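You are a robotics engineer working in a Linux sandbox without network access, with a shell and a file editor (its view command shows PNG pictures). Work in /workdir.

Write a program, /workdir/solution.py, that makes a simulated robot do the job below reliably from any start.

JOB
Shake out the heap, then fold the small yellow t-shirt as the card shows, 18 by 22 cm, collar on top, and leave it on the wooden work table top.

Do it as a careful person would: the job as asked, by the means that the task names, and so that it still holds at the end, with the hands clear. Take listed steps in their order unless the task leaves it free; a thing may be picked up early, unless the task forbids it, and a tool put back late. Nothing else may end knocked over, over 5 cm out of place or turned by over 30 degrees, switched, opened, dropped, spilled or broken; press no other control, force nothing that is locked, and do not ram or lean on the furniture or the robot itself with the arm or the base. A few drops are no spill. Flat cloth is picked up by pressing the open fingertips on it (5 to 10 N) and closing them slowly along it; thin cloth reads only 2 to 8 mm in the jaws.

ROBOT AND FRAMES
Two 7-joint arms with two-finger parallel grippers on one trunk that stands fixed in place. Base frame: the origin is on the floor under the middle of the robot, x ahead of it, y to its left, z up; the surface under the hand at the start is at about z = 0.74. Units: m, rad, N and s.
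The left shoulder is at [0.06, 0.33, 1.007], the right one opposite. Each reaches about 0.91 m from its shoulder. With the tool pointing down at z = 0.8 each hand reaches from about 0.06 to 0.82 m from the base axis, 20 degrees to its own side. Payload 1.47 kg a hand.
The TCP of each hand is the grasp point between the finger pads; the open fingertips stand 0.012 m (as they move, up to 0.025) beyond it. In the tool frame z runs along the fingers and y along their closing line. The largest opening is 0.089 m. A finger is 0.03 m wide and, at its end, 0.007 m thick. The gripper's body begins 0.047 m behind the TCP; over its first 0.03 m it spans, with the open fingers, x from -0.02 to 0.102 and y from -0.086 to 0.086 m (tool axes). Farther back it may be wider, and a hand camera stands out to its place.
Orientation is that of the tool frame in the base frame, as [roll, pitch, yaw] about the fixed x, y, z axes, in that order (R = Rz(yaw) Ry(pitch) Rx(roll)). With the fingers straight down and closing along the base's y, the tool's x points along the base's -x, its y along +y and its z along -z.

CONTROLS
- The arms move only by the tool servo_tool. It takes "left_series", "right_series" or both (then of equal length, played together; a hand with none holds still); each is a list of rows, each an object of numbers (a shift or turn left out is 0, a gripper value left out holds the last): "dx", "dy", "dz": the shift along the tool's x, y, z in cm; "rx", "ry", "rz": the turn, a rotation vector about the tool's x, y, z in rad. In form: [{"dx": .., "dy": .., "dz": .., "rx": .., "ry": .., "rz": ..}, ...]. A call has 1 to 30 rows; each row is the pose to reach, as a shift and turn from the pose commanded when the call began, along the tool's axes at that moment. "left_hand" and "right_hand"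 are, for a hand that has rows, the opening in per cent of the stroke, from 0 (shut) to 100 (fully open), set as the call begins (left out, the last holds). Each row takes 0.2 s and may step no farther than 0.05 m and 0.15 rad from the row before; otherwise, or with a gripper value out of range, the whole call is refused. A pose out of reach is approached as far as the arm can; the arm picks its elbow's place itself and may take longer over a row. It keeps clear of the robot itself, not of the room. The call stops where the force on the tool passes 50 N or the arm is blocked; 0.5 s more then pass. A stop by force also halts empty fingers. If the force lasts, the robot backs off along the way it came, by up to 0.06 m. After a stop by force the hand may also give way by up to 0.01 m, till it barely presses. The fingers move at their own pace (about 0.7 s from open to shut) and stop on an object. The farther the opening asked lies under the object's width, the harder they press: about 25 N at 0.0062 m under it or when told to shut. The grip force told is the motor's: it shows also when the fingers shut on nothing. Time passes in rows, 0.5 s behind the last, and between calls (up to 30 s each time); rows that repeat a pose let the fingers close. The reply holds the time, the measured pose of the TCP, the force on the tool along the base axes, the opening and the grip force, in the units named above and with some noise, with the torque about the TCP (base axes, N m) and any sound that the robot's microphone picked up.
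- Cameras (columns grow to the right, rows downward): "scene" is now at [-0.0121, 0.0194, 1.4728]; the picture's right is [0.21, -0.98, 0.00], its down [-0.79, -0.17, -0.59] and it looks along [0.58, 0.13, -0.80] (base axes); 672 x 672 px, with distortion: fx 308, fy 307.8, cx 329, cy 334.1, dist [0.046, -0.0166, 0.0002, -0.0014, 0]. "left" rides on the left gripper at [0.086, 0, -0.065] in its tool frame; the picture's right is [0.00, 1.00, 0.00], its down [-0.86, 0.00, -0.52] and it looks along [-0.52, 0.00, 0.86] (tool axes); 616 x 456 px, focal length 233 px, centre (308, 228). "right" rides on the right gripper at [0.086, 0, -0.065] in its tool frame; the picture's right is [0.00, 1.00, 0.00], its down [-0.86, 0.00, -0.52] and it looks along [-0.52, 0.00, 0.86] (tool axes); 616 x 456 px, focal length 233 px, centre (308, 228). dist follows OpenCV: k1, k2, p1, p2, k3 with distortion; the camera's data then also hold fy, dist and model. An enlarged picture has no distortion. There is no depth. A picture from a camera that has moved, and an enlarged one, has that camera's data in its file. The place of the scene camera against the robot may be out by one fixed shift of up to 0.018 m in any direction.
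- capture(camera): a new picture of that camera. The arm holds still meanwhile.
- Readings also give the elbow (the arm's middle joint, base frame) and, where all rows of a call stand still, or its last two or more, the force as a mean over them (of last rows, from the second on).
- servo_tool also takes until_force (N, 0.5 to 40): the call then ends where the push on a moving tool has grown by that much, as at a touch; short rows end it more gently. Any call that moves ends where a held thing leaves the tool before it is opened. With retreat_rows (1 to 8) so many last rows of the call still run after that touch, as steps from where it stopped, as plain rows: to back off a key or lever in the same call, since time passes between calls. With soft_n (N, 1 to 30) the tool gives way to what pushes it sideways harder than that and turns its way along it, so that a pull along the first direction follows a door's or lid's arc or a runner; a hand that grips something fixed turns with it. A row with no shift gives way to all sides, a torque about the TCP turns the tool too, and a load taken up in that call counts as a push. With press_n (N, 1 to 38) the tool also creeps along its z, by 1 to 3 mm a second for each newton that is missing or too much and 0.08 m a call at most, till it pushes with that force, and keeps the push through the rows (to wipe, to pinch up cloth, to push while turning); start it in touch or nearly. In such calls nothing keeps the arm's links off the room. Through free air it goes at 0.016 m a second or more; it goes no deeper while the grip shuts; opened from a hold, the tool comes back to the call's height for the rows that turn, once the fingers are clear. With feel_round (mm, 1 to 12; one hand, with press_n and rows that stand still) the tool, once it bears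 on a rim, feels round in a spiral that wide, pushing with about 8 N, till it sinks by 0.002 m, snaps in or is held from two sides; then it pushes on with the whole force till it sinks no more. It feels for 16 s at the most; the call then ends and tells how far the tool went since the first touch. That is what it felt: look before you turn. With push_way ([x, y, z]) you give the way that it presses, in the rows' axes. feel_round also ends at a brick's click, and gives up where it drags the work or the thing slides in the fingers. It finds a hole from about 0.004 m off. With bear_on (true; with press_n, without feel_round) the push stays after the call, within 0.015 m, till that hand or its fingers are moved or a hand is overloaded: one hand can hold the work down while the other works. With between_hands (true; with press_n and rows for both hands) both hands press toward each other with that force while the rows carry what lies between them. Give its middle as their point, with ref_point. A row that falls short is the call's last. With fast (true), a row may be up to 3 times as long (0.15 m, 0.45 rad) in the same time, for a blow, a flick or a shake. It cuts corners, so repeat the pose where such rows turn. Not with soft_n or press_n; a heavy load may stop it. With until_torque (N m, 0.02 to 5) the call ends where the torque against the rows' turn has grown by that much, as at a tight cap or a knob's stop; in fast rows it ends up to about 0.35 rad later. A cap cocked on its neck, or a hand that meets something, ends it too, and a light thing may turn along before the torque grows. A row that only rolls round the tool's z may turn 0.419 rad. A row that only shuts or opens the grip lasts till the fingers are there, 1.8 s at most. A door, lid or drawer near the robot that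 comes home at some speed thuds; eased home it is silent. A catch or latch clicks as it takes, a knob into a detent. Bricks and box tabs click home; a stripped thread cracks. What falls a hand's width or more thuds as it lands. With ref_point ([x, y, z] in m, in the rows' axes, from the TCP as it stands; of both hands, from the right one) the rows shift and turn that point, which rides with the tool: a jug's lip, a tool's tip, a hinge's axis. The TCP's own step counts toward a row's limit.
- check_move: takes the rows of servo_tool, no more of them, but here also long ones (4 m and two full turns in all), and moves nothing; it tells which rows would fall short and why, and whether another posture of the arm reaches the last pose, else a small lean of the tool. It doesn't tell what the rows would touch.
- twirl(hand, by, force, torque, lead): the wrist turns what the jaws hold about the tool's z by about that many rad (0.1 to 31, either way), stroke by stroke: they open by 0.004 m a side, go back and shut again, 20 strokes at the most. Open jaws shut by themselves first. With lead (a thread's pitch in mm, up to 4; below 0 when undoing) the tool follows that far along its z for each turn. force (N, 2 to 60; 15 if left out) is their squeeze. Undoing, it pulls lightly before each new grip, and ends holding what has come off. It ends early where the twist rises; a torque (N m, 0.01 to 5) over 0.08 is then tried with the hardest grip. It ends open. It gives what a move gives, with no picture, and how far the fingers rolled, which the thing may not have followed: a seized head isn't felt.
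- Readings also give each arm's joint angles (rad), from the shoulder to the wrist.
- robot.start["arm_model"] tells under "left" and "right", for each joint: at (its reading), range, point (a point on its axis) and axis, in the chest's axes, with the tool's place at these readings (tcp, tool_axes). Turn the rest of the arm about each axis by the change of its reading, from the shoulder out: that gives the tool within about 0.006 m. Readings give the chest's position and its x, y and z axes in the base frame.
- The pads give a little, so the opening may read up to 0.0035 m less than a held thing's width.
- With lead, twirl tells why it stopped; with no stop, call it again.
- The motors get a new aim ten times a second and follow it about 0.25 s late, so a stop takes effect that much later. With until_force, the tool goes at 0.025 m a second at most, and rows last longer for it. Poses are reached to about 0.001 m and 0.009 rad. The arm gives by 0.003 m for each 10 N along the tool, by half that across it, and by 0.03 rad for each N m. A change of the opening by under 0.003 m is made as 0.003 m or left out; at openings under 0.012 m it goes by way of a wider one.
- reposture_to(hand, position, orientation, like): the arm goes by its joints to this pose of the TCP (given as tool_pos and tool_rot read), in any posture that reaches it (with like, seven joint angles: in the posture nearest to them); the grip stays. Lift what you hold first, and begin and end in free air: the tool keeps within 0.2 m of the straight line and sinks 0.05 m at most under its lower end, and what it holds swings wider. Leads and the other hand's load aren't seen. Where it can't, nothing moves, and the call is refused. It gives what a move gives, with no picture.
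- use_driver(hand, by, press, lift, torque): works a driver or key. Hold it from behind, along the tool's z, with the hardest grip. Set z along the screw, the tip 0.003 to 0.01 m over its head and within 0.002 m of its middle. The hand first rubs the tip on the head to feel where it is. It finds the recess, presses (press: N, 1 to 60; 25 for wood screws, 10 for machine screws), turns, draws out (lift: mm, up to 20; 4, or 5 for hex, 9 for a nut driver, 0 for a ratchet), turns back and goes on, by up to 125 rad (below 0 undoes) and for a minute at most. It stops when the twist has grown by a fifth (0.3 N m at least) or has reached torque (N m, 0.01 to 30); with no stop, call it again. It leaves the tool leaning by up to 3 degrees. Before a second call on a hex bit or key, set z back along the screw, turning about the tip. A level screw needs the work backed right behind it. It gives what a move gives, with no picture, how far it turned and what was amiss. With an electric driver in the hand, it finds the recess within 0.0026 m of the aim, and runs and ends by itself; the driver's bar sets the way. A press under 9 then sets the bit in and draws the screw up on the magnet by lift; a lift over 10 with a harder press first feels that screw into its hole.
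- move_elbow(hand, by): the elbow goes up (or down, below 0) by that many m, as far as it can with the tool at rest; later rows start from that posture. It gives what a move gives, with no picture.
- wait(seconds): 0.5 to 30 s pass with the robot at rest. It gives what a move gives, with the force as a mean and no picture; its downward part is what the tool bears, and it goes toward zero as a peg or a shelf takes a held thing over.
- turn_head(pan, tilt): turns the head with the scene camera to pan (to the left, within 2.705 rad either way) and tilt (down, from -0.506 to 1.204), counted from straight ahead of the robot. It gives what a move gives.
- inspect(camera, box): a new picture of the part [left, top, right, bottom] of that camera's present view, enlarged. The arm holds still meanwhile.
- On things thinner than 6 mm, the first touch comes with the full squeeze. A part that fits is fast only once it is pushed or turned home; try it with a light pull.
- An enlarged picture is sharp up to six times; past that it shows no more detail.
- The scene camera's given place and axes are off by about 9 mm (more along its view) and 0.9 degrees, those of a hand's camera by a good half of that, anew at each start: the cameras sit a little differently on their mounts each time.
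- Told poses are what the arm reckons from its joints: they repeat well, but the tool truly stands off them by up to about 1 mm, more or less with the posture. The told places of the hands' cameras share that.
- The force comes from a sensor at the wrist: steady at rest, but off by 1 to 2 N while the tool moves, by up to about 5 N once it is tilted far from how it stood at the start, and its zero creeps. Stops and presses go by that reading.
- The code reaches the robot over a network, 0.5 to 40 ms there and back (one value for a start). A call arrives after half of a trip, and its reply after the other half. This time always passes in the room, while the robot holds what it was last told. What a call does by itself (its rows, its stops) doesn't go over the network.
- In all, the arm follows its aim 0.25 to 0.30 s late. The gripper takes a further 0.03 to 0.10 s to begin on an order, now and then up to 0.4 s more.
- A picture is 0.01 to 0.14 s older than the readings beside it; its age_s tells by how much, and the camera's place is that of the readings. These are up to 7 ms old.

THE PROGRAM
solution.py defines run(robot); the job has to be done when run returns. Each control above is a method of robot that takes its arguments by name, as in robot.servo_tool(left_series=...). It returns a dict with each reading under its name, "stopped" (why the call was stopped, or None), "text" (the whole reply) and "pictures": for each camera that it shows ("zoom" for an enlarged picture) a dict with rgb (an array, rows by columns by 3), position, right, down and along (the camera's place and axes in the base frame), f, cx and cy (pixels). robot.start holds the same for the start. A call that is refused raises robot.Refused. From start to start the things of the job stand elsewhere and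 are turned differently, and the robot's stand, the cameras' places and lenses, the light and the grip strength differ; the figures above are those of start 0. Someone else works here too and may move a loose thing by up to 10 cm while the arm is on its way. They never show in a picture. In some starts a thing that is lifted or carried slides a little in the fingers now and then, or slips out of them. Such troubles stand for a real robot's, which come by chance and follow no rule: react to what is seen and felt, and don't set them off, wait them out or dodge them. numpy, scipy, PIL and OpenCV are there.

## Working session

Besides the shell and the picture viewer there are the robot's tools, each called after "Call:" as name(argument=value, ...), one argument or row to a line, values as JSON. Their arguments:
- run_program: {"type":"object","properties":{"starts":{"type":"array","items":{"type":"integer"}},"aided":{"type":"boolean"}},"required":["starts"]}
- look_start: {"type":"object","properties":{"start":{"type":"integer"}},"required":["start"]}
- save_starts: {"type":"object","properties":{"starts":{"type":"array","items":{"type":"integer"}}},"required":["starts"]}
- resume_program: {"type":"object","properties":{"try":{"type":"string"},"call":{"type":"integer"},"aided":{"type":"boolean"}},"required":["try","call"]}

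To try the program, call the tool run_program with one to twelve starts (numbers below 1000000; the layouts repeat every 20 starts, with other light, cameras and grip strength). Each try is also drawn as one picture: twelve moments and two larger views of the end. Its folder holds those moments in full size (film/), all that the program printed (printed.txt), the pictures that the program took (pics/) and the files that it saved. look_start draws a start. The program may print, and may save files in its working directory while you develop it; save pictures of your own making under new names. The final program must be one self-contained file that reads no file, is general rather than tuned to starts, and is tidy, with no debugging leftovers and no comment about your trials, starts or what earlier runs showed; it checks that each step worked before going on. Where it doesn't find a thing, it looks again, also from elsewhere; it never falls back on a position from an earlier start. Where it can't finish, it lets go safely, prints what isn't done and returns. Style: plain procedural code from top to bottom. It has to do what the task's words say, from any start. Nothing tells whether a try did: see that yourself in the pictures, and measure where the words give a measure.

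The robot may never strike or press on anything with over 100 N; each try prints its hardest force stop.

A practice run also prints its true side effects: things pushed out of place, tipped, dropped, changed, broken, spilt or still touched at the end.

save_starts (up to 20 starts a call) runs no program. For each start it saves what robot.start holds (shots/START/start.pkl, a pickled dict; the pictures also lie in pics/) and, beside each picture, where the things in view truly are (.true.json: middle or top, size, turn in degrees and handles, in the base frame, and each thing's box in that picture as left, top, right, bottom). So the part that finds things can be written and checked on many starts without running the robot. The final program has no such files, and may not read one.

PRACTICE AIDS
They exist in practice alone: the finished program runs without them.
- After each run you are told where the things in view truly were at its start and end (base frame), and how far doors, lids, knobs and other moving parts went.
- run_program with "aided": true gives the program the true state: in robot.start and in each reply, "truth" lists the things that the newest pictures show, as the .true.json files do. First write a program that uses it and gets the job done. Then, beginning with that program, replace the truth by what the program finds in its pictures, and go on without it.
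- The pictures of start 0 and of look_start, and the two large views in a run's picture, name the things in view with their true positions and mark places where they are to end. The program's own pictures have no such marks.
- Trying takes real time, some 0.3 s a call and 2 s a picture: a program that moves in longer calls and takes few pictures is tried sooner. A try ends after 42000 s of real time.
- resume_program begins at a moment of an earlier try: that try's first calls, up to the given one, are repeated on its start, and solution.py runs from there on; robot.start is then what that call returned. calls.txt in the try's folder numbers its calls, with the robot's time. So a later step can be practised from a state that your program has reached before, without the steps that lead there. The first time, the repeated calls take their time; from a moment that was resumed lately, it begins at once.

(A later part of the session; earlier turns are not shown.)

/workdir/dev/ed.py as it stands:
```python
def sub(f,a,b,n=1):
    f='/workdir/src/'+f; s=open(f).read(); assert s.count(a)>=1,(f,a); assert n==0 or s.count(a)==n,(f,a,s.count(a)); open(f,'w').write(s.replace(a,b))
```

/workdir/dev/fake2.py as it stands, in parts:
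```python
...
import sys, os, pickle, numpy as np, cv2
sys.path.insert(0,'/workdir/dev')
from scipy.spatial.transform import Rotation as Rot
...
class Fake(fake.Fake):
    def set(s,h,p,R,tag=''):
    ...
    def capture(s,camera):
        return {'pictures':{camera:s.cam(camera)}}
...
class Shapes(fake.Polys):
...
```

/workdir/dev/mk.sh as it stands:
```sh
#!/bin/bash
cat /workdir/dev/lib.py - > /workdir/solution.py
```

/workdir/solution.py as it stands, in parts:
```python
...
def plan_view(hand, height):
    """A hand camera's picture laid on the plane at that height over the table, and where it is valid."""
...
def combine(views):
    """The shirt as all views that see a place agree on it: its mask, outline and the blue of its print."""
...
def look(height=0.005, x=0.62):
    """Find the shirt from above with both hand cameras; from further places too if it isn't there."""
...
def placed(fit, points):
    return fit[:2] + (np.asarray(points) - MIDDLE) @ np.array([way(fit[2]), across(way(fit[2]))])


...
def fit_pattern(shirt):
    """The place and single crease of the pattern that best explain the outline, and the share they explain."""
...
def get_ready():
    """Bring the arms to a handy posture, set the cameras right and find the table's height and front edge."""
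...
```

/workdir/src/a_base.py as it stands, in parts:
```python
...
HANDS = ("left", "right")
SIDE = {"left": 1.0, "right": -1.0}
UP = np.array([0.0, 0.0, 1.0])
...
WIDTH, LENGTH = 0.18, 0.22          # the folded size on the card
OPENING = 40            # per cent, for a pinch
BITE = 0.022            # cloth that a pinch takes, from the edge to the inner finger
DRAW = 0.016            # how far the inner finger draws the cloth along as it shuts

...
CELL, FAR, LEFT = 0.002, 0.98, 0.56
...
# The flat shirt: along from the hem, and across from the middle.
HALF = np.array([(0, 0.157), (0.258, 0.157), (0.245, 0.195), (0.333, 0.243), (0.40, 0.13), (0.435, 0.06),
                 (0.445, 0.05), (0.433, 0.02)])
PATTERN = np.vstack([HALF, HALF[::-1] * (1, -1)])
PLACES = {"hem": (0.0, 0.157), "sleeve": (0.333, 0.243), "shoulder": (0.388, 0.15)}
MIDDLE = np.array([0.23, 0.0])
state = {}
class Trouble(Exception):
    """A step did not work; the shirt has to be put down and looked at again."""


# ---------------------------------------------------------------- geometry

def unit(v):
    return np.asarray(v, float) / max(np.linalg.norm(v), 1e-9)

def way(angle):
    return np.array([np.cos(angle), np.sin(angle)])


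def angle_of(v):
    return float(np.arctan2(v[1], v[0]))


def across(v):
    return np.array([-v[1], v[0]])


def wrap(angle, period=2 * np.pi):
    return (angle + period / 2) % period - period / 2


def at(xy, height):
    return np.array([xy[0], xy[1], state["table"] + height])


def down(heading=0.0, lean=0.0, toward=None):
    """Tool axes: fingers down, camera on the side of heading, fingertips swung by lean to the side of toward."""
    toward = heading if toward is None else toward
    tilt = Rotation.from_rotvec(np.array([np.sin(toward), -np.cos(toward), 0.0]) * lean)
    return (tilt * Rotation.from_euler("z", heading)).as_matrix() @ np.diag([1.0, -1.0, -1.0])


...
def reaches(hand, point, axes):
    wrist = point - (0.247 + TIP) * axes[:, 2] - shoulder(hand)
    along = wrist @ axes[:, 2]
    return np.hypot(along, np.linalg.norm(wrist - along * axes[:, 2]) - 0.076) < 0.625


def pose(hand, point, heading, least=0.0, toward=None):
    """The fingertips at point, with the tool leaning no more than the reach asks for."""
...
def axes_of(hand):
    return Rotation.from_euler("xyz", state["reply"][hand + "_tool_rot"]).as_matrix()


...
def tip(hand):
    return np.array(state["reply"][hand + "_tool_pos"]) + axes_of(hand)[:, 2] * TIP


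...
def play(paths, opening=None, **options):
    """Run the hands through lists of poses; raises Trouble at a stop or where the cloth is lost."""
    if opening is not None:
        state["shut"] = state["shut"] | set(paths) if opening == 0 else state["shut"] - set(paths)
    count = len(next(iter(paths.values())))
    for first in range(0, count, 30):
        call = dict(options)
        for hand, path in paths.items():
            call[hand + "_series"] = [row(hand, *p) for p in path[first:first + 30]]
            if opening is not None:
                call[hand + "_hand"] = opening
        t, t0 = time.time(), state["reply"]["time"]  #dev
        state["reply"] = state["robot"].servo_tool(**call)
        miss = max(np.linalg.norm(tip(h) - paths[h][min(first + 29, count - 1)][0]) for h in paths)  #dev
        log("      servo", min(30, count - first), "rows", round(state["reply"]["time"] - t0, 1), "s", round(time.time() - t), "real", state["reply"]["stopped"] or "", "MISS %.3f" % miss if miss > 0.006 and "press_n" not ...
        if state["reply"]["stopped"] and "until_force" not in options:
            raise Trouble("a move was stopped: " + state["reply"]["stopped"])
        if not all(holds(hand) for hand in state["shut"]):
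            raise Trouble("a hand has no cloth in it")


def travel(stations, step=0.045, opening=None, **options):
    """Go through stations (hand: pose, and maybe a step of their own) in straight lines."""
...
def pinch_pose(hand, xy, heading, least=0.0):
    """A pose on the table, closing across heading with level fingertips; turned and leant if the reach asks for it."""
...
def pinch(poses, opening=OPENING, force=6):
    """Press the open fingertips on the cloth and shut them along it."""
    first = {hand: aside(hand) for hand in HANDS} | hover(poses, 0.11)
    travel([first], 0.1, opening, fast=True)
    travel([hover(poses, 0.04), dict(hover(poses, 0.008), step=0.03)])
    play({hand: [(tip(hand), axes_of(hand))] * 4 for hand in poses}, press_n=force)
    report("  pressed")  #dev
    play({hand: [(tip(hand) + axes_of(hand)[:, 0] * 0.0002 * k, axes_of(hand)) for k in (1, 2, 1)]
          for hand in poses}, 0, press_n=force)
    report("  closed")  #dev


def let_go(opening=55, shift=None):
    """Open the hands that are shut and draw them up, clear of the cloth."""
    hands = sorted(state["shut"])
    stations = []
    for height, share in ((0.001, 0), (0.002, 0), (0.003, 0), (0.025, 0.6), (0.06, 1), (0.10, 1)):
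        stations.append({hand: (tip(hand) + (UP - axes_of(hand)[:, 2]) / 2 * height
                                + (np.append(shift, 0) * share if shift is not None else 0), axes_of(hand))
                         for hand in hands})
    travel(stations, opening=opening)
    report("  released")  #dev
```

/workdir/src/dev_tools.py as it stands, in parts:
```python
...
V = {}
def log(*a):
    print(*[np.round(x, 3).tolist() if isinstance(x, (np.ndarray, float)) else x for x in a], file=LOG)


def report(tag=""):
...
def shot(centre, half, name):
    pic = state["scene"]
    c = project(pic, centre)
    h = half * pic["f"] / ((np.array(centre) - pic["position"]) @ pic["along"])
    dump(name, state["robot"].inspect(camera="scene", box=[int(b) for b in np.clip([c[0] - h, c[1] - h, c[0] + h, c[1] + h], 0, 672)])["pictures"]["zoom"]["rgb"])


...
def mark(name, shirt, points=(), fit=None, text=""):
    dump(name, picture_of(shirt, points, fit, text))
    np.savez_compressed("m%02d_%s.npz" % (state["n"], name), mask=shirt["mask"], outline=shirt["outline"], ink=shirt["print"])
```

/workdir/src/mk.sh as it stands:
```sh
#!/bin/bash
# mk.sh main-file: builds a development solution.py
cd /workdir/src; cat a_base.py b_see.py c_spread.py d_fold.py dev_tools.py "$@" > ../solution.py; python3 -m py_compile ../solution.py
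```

```bash
cd /workdir; cp -r src src_v1; cat > src/d_fold.py <<'E'


# ---------------------------------------------------------------- measuring the flat shirt

def local(points, frame):
    """Points as (along, across) in frame = (origin, angle)."""
    return (points - frame[0]) @ np.array([way(frame[1]), across(way(frame[1]))]).T


def world(point, frame):
    return frame[0] + point[0] * way(frame[1]) + point[1] * across(way(frame[1]))


def border(shirt, frame, axis, side, stations):
    """How far the shirt reaches along one axis of the frame, to one side, at stations on the other axis."""
    points = local(shirt["outline"], frame)
    reach = [points[abs(points[:, 1 - axis] - s) < 0.003, axis] * side for s in stations]
    if sum(len(r) > 0 for r in reach) < 0.7 * len(reach):
        raise Trouble("an edge of the shirt is not where it should be")
    return side * np.array([r.max() + CELL / 2 if len(r) else np.nan for r in reach])


def side_line(shirt, frame, side, length):
    """Slope and offset of the line that most of a side edge lies on, and how far the rest stands out from it."""
    stations = np.arange(0.03, length, 0.01)
    values = border(shirt, frame, 1, side, stations)
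    line = least_squares(lambda p: np.nan_to_num(np.polyval(p, stations) - values), (0.0, np.nanmedian(values)),
                         loss="soft_l1", f_scale=0.002).x
    return line, np.nanmax((values - np.polyval(line, stations)) * side)


def near_end(shirt, frame, v=0.0, spread=0.07):
    return np.nanmedian(border(shirt, frame, 0, -1, v + np.linspace(-spread, spread, 9)))


def far_end(shirt, frame):
    return np.nanmax(border(shirt, frame, 0, 1, np.arange(-0.07, 0.071, 0.005)))


def squared(shirt, frame, line):
    """The frame laid along this line, with its origin at the near end of the shirt."""
    frame = world((0, line[1]), frame), frame[1] + np.arctan(line[0])
    return world((near_end(shirt, frame), 0), frame), frame[1]


def centred(shirt, frame, length):
    """The frame laid midway between the side edges, and the widths at both ends of that length."""
    left, right = (side_line(shirt, frame, side, length)[0] for side in (1, -1))
    return squared(shirt, frame, (left + right) / 2), np.polyval(left - right, (0, length))


# ---------------------------------------------------------------- folding

def arc(start, end, rise, share):
    """A point on the way of a fold, which leaves start and comes down on end."""
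    return start + (end - start) * (1 - np.cos(np.pi * share)) / 2 + UP * rise * np.sin(np.pi * share)


def fold_side(shirt, frame, deeper, side, crease):
    """Take the sleeve and the hem corner of one side and lay them in, over a crease given as a line."""
    far_hand, near_hand = HANDS if side > 0 else HANDS[::-1]
    points = local(shirt["outline"], frame) * (1, side)
    sleeve = points[points[:, 1] > points[:, 1].max() - 0.006].mean(0)
    stations = {near_hand: near_end(shirt, frame, 0.125 * side, 0.015) + 0.018, far_hand: sleeve[0] + V.get("tip", 0.002)}
    poses, ends, rises = {}, {}, {}
    for hand, u in stations.items():
        jaws = side * np.nanmean(border(shirt, frame, 1, side, u + np.array([-0.008, 0, 0.008]))) - INSET - deeper
        width = side * np.polyval(crease, u)
        poses[hand] = pinch_pose(hand, world((u, side * jaws), frame), frame[1], 0.08)
        height = 0.022 if hand == near_hand or side < 0 else 0.028
        ends[hand] = at(world((local(poses[hand][0][:2], frame)[0], side * (2 * width - jaws + V.get("slack", 0.028))), frame), height)
        rises[hand] = 0.55 * (jaws - DRAW - width)
        log("   side", hand, "u", u, "jaws", jaws, "width", width)  #dev
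    mark("side", shirt, [p[0] for p in poses.values()] + list(ends.values()))  #dev
    pinch(poses)
    starts = {hand: tip(hand) for hand in HANDS}
    sweep = -side * across(way(frame[1])) * 0.04
    stations = []
    for share in np.linspace(0, 1, 10)[1:]:
        points = {hand: arc(starts[hand], ends[hand], rises[hand], share) for hand in HANDS}
        swing = np.array([0.08 + 0.24 * min(3 * share, 1), side * 0.45 * share])
        tilt = down(frame[1], np.linalg.norm(swing), frame[1] + angle_of(swing))
        ahead = pose(far_hand, points[far_hand] + np.append(sweep, 0) * share, frame[1], 0.08, frame[1])[1]
        stations.append({near_hand: (points[near_hand], tilt), far_hand: (points[far_hand], ahead)})
    travel(stations[:4], 0.047)
    travel(stations[4:], 0.047)
    report("  folded")  #dev
    shot(at((0.72, 0), 0), 0.17, "side_held")  #dev
    let_go(45, sweep)


def close_pair(frame, u, height, half, lean=0.0):
    """Both hands side by side across the strip, closing along it, with their cameras turned outward."""
    poses = {}
    for hand in HANDS:
        point, heading = at(world((u, half * SIDE[hand]), frame), height), frame[1] + SIDE[hand] * np.pi / 2
        for forward in np.arange(lean, 1.0, 0.02):
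            swing = forward * way(frame[1]) - 0.04 * way(heading)
            axes = down(heading, np.linalg.norm(swing), angle_of(swing))
            if reaches(hand, point + (0.03, 0, 0), axes):
                break
        poses[hand] = point, axes
    return poses


def fold_hem(shirt, frame, deeper):
    """Take the hem at both corners and lay it on the collar."""
    half = WIDTH / 2 - 0.017
    hem = np.mean([near_end(shirt, frame, v, 0.008) for v in (-half, half)])
    poses = close_pair(frame, hem + INSET + deeper, 0.004, half, V.get("hem_lean", 0.08))
    mark("strip", shirt, [p[0] for p in poses.values()])  #dev
    pinch(poses)
    travel([close_pair(frame, hem + u, height, half)
            for u, height in ((0, 0.03), (-0.02, 0.165), (0.06, 0.16), (0.13, 0.135))])
    held = combine([plan_view(hand, 0.006) for hand in HANDS])
    if held is None:
        raise Trouble("the collar is not to be seen")
    mark("midway", held)  #dev
    shot(at((0.55, 0), 0.05), 0.22, "midway")  #dev
    collar = far_end(held, frame)
    log("   collar seen", collar, "hem", hem)  #dev
    if not 0.22 < collar - hem < 0.34:
        raise Trouble("the collar is not where it should be")
    end = collar - V.get("short", 0.008) - BITE - deeper
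    travel([close_pair(frame, end - back, height, half) for back, height in ((0.05, 0.09), (0.012, 0.052), (0, 0.032))],
           0.035)
    report("  folded")  #dev
    shot(at((0.6, 0), 0), 0.17, "hem_held")  #dev
    let_go(45, way(frame[1]) * 0.035)


def turn_over(shirt, frame, deeper):
    """Take the folded shirt by its crease, let it hang and draw it back onto the table on its other face."""
    half = WIDTH / 2 - 0.02
    crease = np.mean([near_end(shirt, frame, v, 0.008) for v in (-half, half)])
    poses = close_pair(frame, crease + V.get("deep", 0.008) + deeper, 0.015, half, V.get("turn_lean", 0.16))
    mark("packet", shirt, [p[0] for p in poses.values()])  #dev
    pinch(poses, V.get("open", 55), 8)
    edge = (state["edge"] - frame[0][0]) / np.cos(frame[1])
    travel([close_pair(frame, u, height, half) for u, height in
            ((crease, 0.05), (crease - 0.02, 0.15), (edge, 0.25), (edge - 0.035, 0.25))])
    shot(at((0.4, 0), 0.15), 0.17, "hanging")  #dev
    travel([close_pair(frame, edge + u, height, half) for u, height in
            ((-0.04, 0.11), (0.07, 0.06), (0.24, 0.042), (0.27, 0.03))], 0.04)
    report("  turned")  #dev
    shot(at((0.58, 0), 0), 0.17, "turn_held")  #dev
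    let_go(60, way(frame[1]) * 0.03)


def do_fold(step, shirt, frame, *more):
    """Make one fold; where a pinch takes no cloth, look again and pinch a little deeper."""
    for deeper in (0.0, 0.007, 0.014):
        try:
            return step(shirt, frame, deeper, *more)
        except Missed:
            log("MISSED"); report("  missed")  #dev
            let_go()
            shirt = look()
    raise Trouble("the shirt could not be pinched")


def check(good, fault):
    if not good:
        log("FAULT", fault)  #dev
        if V.get("lenient"): return  #dev
        raise Trouble(fault)


def fold(shirt, frame):
    """The steps of the card, each checked with a look."""
    frame, widths = centred(shirt, frame, 0.22)
    sizes("flat", shirt, frame, 0.44)  #dev
    do_fold(fold_side, shirt, frame, -1, (0, -WIDTH / 2))

    shirt = look()
    frame = squared(shirt, frame, side_line(shirt, frame, 1, 0.22)[0] - (0, widths.mean() / 2))
    sizes("one", shirt, frame, 0.44)  #dev
    crease, stray = side_line(shirt, frame, -1, 0.40)
    log("   crease", np.polyval(crease, (0, 0.4)), stray)  #dev
    check(max(abs(np.polyval(crease, (0, 0.4)) + WIDTH / 2)) < 0.02 and stray < 0.008, "the first side lies askew")
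    do_fold(fold_side, shirt, frame, 1, crease + (0, WIDTH))

    shirt = look(0.008)
    frame, widths = centred(shirt, frame, 0.40)
    sizes("two", shirt, frame, 0.44)  #dev
    log("   widths", widths)  #dev
    check(max(abs(widths - WIDTH)) < 0.016, "the sides are not folded in to the right width")
    do_fold(fold_hem, shirt, frame)

    shirt = look(0.012, 0.56)
    frame, widths = centred(shirt, squared(shirt, frame, (0, 0)), 0.19)
    sizes("three", shirt, frame, 0.22)  #dev
    log("   widths", widths, "length", far_end(shirt, frame))  #dev
    check(abs(far_end(shirt, frame) - LENGTH) < 0.02, "the hem does not lie on the collar")
    do_fold(turn_over, shirt, frame)

    shirt = look(0.012, 0.54)
    frame, widths = centred(shirt, squared(shirt, frame, (0, 0)), 0.19)
    sizes("end", shirt, frame, 0.22)  #dev
    log("   widths", widths, "length", far_end(shirt, frame), "print", len(shirt["print"]))  #dev
E
python3 - <<'E'
import sys; sys.path.insert(0,'/workdir/dev')
from ed import sub
sub('a_base.py','''BITE = 0.022            # cloth that a pinch takes, from the edge to the inner finger
''','''INSET = 0.005           # from an edge of the cloth to the middle of the jaws
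BITE = 0.022            # cloth that such a pinch takes, from the edge to the inner finger
''')
sub('a_base.py','''HALF = np.array([(0, 0.157), (0.258, 0.157), (0.245, 0.195), (0.333, 0.243), (0.40, 0.13), (0.435, 0.06),
                 (0.445, 0.05), (0.433, 0.02)])''','''HALF = np.array([(0, 0.161), (0.258, 0.161), (0.252, 0.198), (0.335, 0.248), (0.392, 0.172), (0.428, 0.075),
                 (0.443, 0.052), (0.43, 0.015)])''')
sub('a_base.py','''PLACES = {"hem": (0.0, 0.157), "sleeve": (0.333, 0.243), "shoulder": (0.388, 0.15)}''','''PLACES = {"hem": (0.0, 0.161), "sleeve": (0.335, 0.248), "shoulder": (0.398, 0.152)}''')
sub('a_base.py','''looked at again."""

''','''looked at again."""


class Missed(Trouble):
    """A pinch took no cloth."""

''')
sub('a_base.py','''    play({hand: [(tip(hand) + axes_of(hand)[:, 0] * 0.0002 * k, axes_of(hand)) for k in (1, 2, 1)]
          for hand in poses}, 0, press_n=force)
    report("  closed")  #dev
''','''    play({hand: [(tip(hand) + axes_of(hand)[:, 0] * 0.0002 * k, axes_of(hand)) for k in (1, 2, 1)]
          for hand in poses}, 0, press_n=force)
    report("  closed")  #dev
''')
sub('a_base.py','''            raise Trouble("a hand has no cloth in it")''','''            raise Missed("a pinch took no cloth") if opening == 0 else Trouble("a hand has lost the cloth")''')
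s=open('/workdir/src/a_base.py').read()
i=s.index('def let_go')
s=s[:i]+'''def let_go(opening=55, sweep=(0.0, 0.0)):
    """Open the hands that are shut, stroke the cloth flat with a sweep and draw them up, clear of it."""
    hands = sorted(state["shut"])
    stations = [{hand: (tip(hand) + (UP - axes_of(hand)[:, 2]) / 2 * height + np.append(sweep, 0) * share, axes_of(hand))
                 for hand in hands}
                for height, share in ((0.001, 0), (0.002, 0), (0.003, 0.1), (0.005, 0.5), (0.012, 0.9), (0.05, 1), (0.09, 1))]
    travel(stations, opening=opening)
    report("  released")  #dev
'''
open('/workdir/src/a_base.py','w').write(s)
E
cat >> src/dev_tools.py <<'E'


def sizes(name, shirt, frame, length):
    log("##", name, "frame", frame[0], frame[1])
    mark(name, shirt)
    shot(at(world((length / 2, 0), frame), 0), length * 0.55 + 0.04, name)
    try:
        st = np.arange(0.01, length, 0.02)
        log("   L", border(shirt, frame, 1, 1, st)); log("   R", border(shirt, frame, 1, -1, st))
        st = np.arange(-0.08, 0.081, 0.02)
        log("   near", border(shirt, frame, 0, -1, st)); log("   far", border(shirt, frame, 0, 1, st))
    except Trouble:
        pass
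    if V.get("sideview") and name in ("two", "three", "end"):
        c = world((length - 0.11, 0), frame)
        p, R = pose("right", at(c + (-0.06, -0.24), 0.1), np.pi / 2 + np.pi, 0.75, np.pi / 2)
        pic = state["robot"].capture(camera="right")["pictures"]["right"]
E
python3 - <<'E'
s=open('/workdir/src/dev_tools.py').read()
s=s[:s.index('    if V.get("sideview")')]
open('/workdir/src/dev_tools.py','w').write(s)
E
cat > src/x_foldtest.py <<'E'


def run(robot):
    try:
        log("start", time.strftime("%H:%M:%S"))
        state.update(robot=robot, reply=robot.start, table=0.74, shut=set(), held=[])
        V.update(no_touch=True, lenient=True)
        get_ready()
        shirt = look()
        fit, q = fit_pattern(shirt)
        log("fit", fit, q)
        fold(shirt, (placed(fit, (0, 0)), wrap(fit[2])))
    except Exception:
        log(traceback.format_exc())
        print("CRASH")
    log("end", time.strftime("%H:%M:%S"))
E
src/mk.sh x_foldtest.py
cat > tmp/t1.py <<'E'
import sys,os; sys.path.insert(0,'/workdir/dev'); os.chdir('/workdir/tmp/fake'); os.system('rm -f *.jpg *.npz')
from fake2 import *
G={}; exec(open('/workdir/solution.py').read(),G)
P=G['PATTERN']; rect=lambda a,b,c,d:[(a,c),(b,c),(b,d),(a,d)]
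x1=P+(0.43,0); one=x1.copy(); one[:,1]=np.maximum(one[:,1],-0.09); one[:,1]-=0.016
sc=Shapes([x1,one,dict(cloth=[rect(.43,.873,-.09,.09)],held=[rect(.5,.70,-.09,.09)]),rect(.48,.70,-.09,.09),rect(.47,.69,-.09,.09)],[1])
r=Fake(3,sc); r.start["time"]=5; G['run'](r); print(r.t,r.calls)
E
python3 tmp/t1.py; grep -v "  Q\| L \| R \|near\|far " tmp/fake/log.txt | cut -c1-150
```

```text
  gap 14 0.134 [ 0.44 -0.04  0.78] [0.75 0.03 0.78]
  gap 15 0.102 [0.43 0.02 0.87] [0.73 0.07 0.87]
  gap 16 0.079 [0.61 0.15 1.12] [ 0.61 -0.15  1.12]
  gap 23 0.118 [ 0.75 -0.05  0.79] [0.44 0.02 0.78]
  gap 24 0.146 [ 0.72 -0.09  0.87] [ 0.43 -0.04  0.87]
  gap 37 0.148 [0.48 0.07 0.79] [ 0.48 -0.07  0.79]
  gap 38 0.146 [0.49 0.07 0.76] [ 0.49 -0.07  0.76]
  gap 39 0.146 [0.49 0.07 0.76] [ 0.49 -0.07  0.76]
  gap 40 0.148 [0.37 0.07 1.01] [ 0.37 -0.07  1.01]
  gap 41 0.148 [0.67 0.07 0.79] [ 0.67 -0.07  0.79]
  gap 42 0.148 [0.7  0.07 0.88] [ 0.7  -0.07  0.88]
58.599999999999994 45
start 11:25:33
      servo 3 rows 1.1 s 0 real   
      servo 1 rows 0.7 s 0 real   
   mount [-90.0, 53.0, 90.75, 53.0] [-0.176, -0.015, 0.126, 0.014, -0.048, 0.013] 0.002
   mount [-90.0, 53.0, 90.75, 53.0] [-0.176, -0.015, 0.126, 0.014, -0.048, 0.013] 0.002
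      servo 2 rows 0.9 s 0 real   
      servo 1 rows 0.7 s 0 real   
look t 3.4 | l [0.62, 0.15, 1.1] F [0, 0, 0.0] w 0.089 | r [0.62, -0.15, 1.1] F [0, 0, 0.0] w 0.089
edge 0.404
      servo 1 rows 0.7 s 0 real   
      servo 1 rows 0.7 s 0 real   
look t 4.8 | l [0.62, 0.15, 1.1] F [0, 0, 0.0] w 0.089 | r [0.62, -0.15, 1.1] F [0, 0, 0.0] w 0.089
fit [0.659, -0.001, -0.001, 5.796, 0.245] 0.996
## flat frame [0.427, -0.001] -0.0
   side left u 0.018 jaws 0.157 width 0.09
   side right u 0.335 jaws 0.241 width 0.09
      servo 5 rows 1.5 s 0 real   GAP 0.127
      servo 4 rows 1.3 s 0 real   GAP 0.131
      servo 4 rows 1.3 s 0 real   GAP 0.139
  pressed t 8.9 | l [0.449, -0.158, 0.741] F [0, 0, 6.0] w 0.0356 | r [0.766, -0.242, 0.741] F [0, 0, 6.0] w 0.0356
      servo 3 rows 1.1 s 0 real   GAP 0.140
  closed t 10.0 | l [0.449, -0.158, 0.741] F [0, 0, 6.0] w 0.004 | r [0.766, -0.242, 0.741] F [0, 0, 6.0] w 0.004
      servo 5 rows 1.5 s 0 real   
      servo 6 rows 1.7 s 0 real   GAP 0.130
  folded t 13.2 | l [0.448, -0.052, 0.762] F [0, 0, 0.0] w 0.004 | r [0.765, 0.032, 0.762] F [0, 0, 0.0] w 0.004
      servo 7 rows 1.9 s 0 real   GAP 0.128
  released t 15.1 | l [0.435, 0.007, 0.845] F [0, 0, 0.0] w 0.040049999999999995 | r [0.741, 0.072, 0.845] F [0, 0, 0.0] w 0.040049999999999995
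      servo 4 rows 1.3 s 0 real   GAP 0.137
      servo 1 rows 0.7 s 0 real   
look t 17.1 | l [0.62, 0.15, 1.1] F [0, 0, 0.0] w 0.089 | r [0.62, -0.15, 1.1] F [0, 0, 0.0] w 0.089
## one frame [0.427, -0.016] 0.002
   crease [-0.093, -0.094] 0.0
   side right u 0.018 jaws 0.158 width 0.087
   side left u 0.335 jaws 0.24 width 0.087
      servo 5 rows 1.5 s 0 real   GAP 0.133
      servo 4 rows 1.3 s 0 real   GAP 0.136
      servo 4 rows 1.3 s 0 real   GAP 0.143
  pressed t 21.2 | l [0.766, 0.225, 0.741] F [0, 0, 6.0] w 0.0356 | r [0.448, 0.142, 0.741] F [0, 0, 6.0] w 0.0356
      servo 3 rows 1.1 s 0 real   GAP 0.144
  closed t 22.3 | l [0.766, 0.225, 0.741] F [0, 0, 6.0] w 0.004 | r [0.449, 0.142, 0.741] F [0, 0, 6.0] w 0.004
      servo 5 rows 1.5 s 0 real   
      servo 7 rows 1.9 s 0 real   GAP 0.117
  folded t 25.7 | l [0.766, -0.054, 0.768] F [0, 0, 0.0] w 0.004 | r [0.448, 0.029, 0.762] F [0, 0, 0.0] w 0.004
      servo 7 rows 1.9 s 0 real   GAP 0.112
  released t 27.6 | l [0.739, -0.094, 0.849] F [0, 0, 0.0] w 0.040049999999999995 | r [0.435, -0.03, 0.845] F [0, 0, 0.0] w 0.040049999999999995
      servo 4 rows 1.3 s 0 real   GAP 0.127
      servo 1 rows 0.7 s 0 real   
look t 29.6 | l [0.62, 0.15, 1.1] F [0, 0, 0.0] w 0.089 | r [0.62, -0.15, 1.1] F [0, 0, 0.0] w 0.089
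## two frame [0.427, -0.001] 0.0
   widths [0.182, 0.18]
      servo 6 rows 1.7 s 0 real   
      servo 4 rows 1.3 s 0 real   
      servo 4 rows 1.3 s 0 real   
  pressed t 33.9 | l [0.433, 0.072, 0.741] F [0, 0, 6.0] w 0.0356 | r [0.433, -0.073, 0.741] F [0, 0, 6.0] w 0.0356
      servo 3 rows 1.1 s 0 real   
  closed t 35.0 | l [0.433, 0.072, 0.741] F [0, 0, 6.0] w 0.004 | r [0.433, -0.074, 0.741] F [0, 0, 6.0] w 0.004
      servo 9 rows 2.3 s 0 real   
   collar seen 0.274 hem -0.0
      servo 6 rows 1.7 s 0 real   
  folded t 39.0 | l [0.671, 0.072, 0.772] F [0, 0, 0.0] w 0.004 | r [0.671, -0.074, 0.772] F [0, 0, 0.0] w 0.004
      servo 7 rows 1.9 s 0 real   
  released t 40.9 | l [0.706, 0.074, 0.862] F [0, 0, 0.0] w 0.040049999999999995 | r [0.706, -0.076, 0.862] F [0, 0, 0.0] w 0.040049999999999995
      servo 6 rows 1.7 s 0 real   
      servo 1 rows 0.7 s 0 real   
look t 43.3 | l [0.56, 0.15, 1.1] F [0, 0, 0.0] w 0.089 | r [0.56, -0.15, 1.1] F [0, 0, 0.0] w 0.089
## three frame [0.479, -0.0] -0.004
   widths [0.178, 0.176] length 0.222
      servo 6 rows 1.7 s 0 real   
      servo 4 rows 1.3 s 0 real   GAP 0.148
      servo 4 rows 1.3 s 0 real   GAP 0.148
  pressed t 47.6 | l [0.49, 0.069, 0.741] F [0, 0, 6.0] w 0.04895 | r [0.49, -0.069, 0.741] F [0, 0, 6.0] w 0.04895
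      servo 3 rows 1.1 s 0 real   GAP 0.147
  closed t 48.7 | l [0.49, 0.069, 0.741] F [0, 0, 6.0] w 0.004 | r [0.49, -0.07, 0.741] F [0, 0, 6.0] w 0.004
      servo 9 rows 2.3 s 0 real   GAP 0.147
      servo 14 rows 3.3 s 0 real   GAP 0.148
  turned t 54.3 | l [0.674, 0.069, 0.77] F [0, 0, 0.0] w 0.004 | r [0.674, -0.071, 0.77] F [0, 0, 0.0] w 0.004
      servo 7 rows 1.9 s 0 real   GAP 0.148
  released t 56.2 | l [0.704, 0.071, 0.86] F [0, 0, 0.0] w 0.053399999999999996 | r [0.704, -0.073, 0.86] F [0, 0, 0.0] w 0.053399999999999996
      servo 6 rows 1.7 s 0 real   
      servo 1 rows 0.7 s 0 real   
look t 58.6 | l [0.54, 0.15, 1.1] F [0, 0, 0.0] w 0.089 | r [0.54, -0.15, 1.1] F [0, 0, 0.0] w 0.089
## end frame [0.469, -0.001] -0.001
   widths [0.177, 0.176] length 0.22 print 0
end 11:25:35
```

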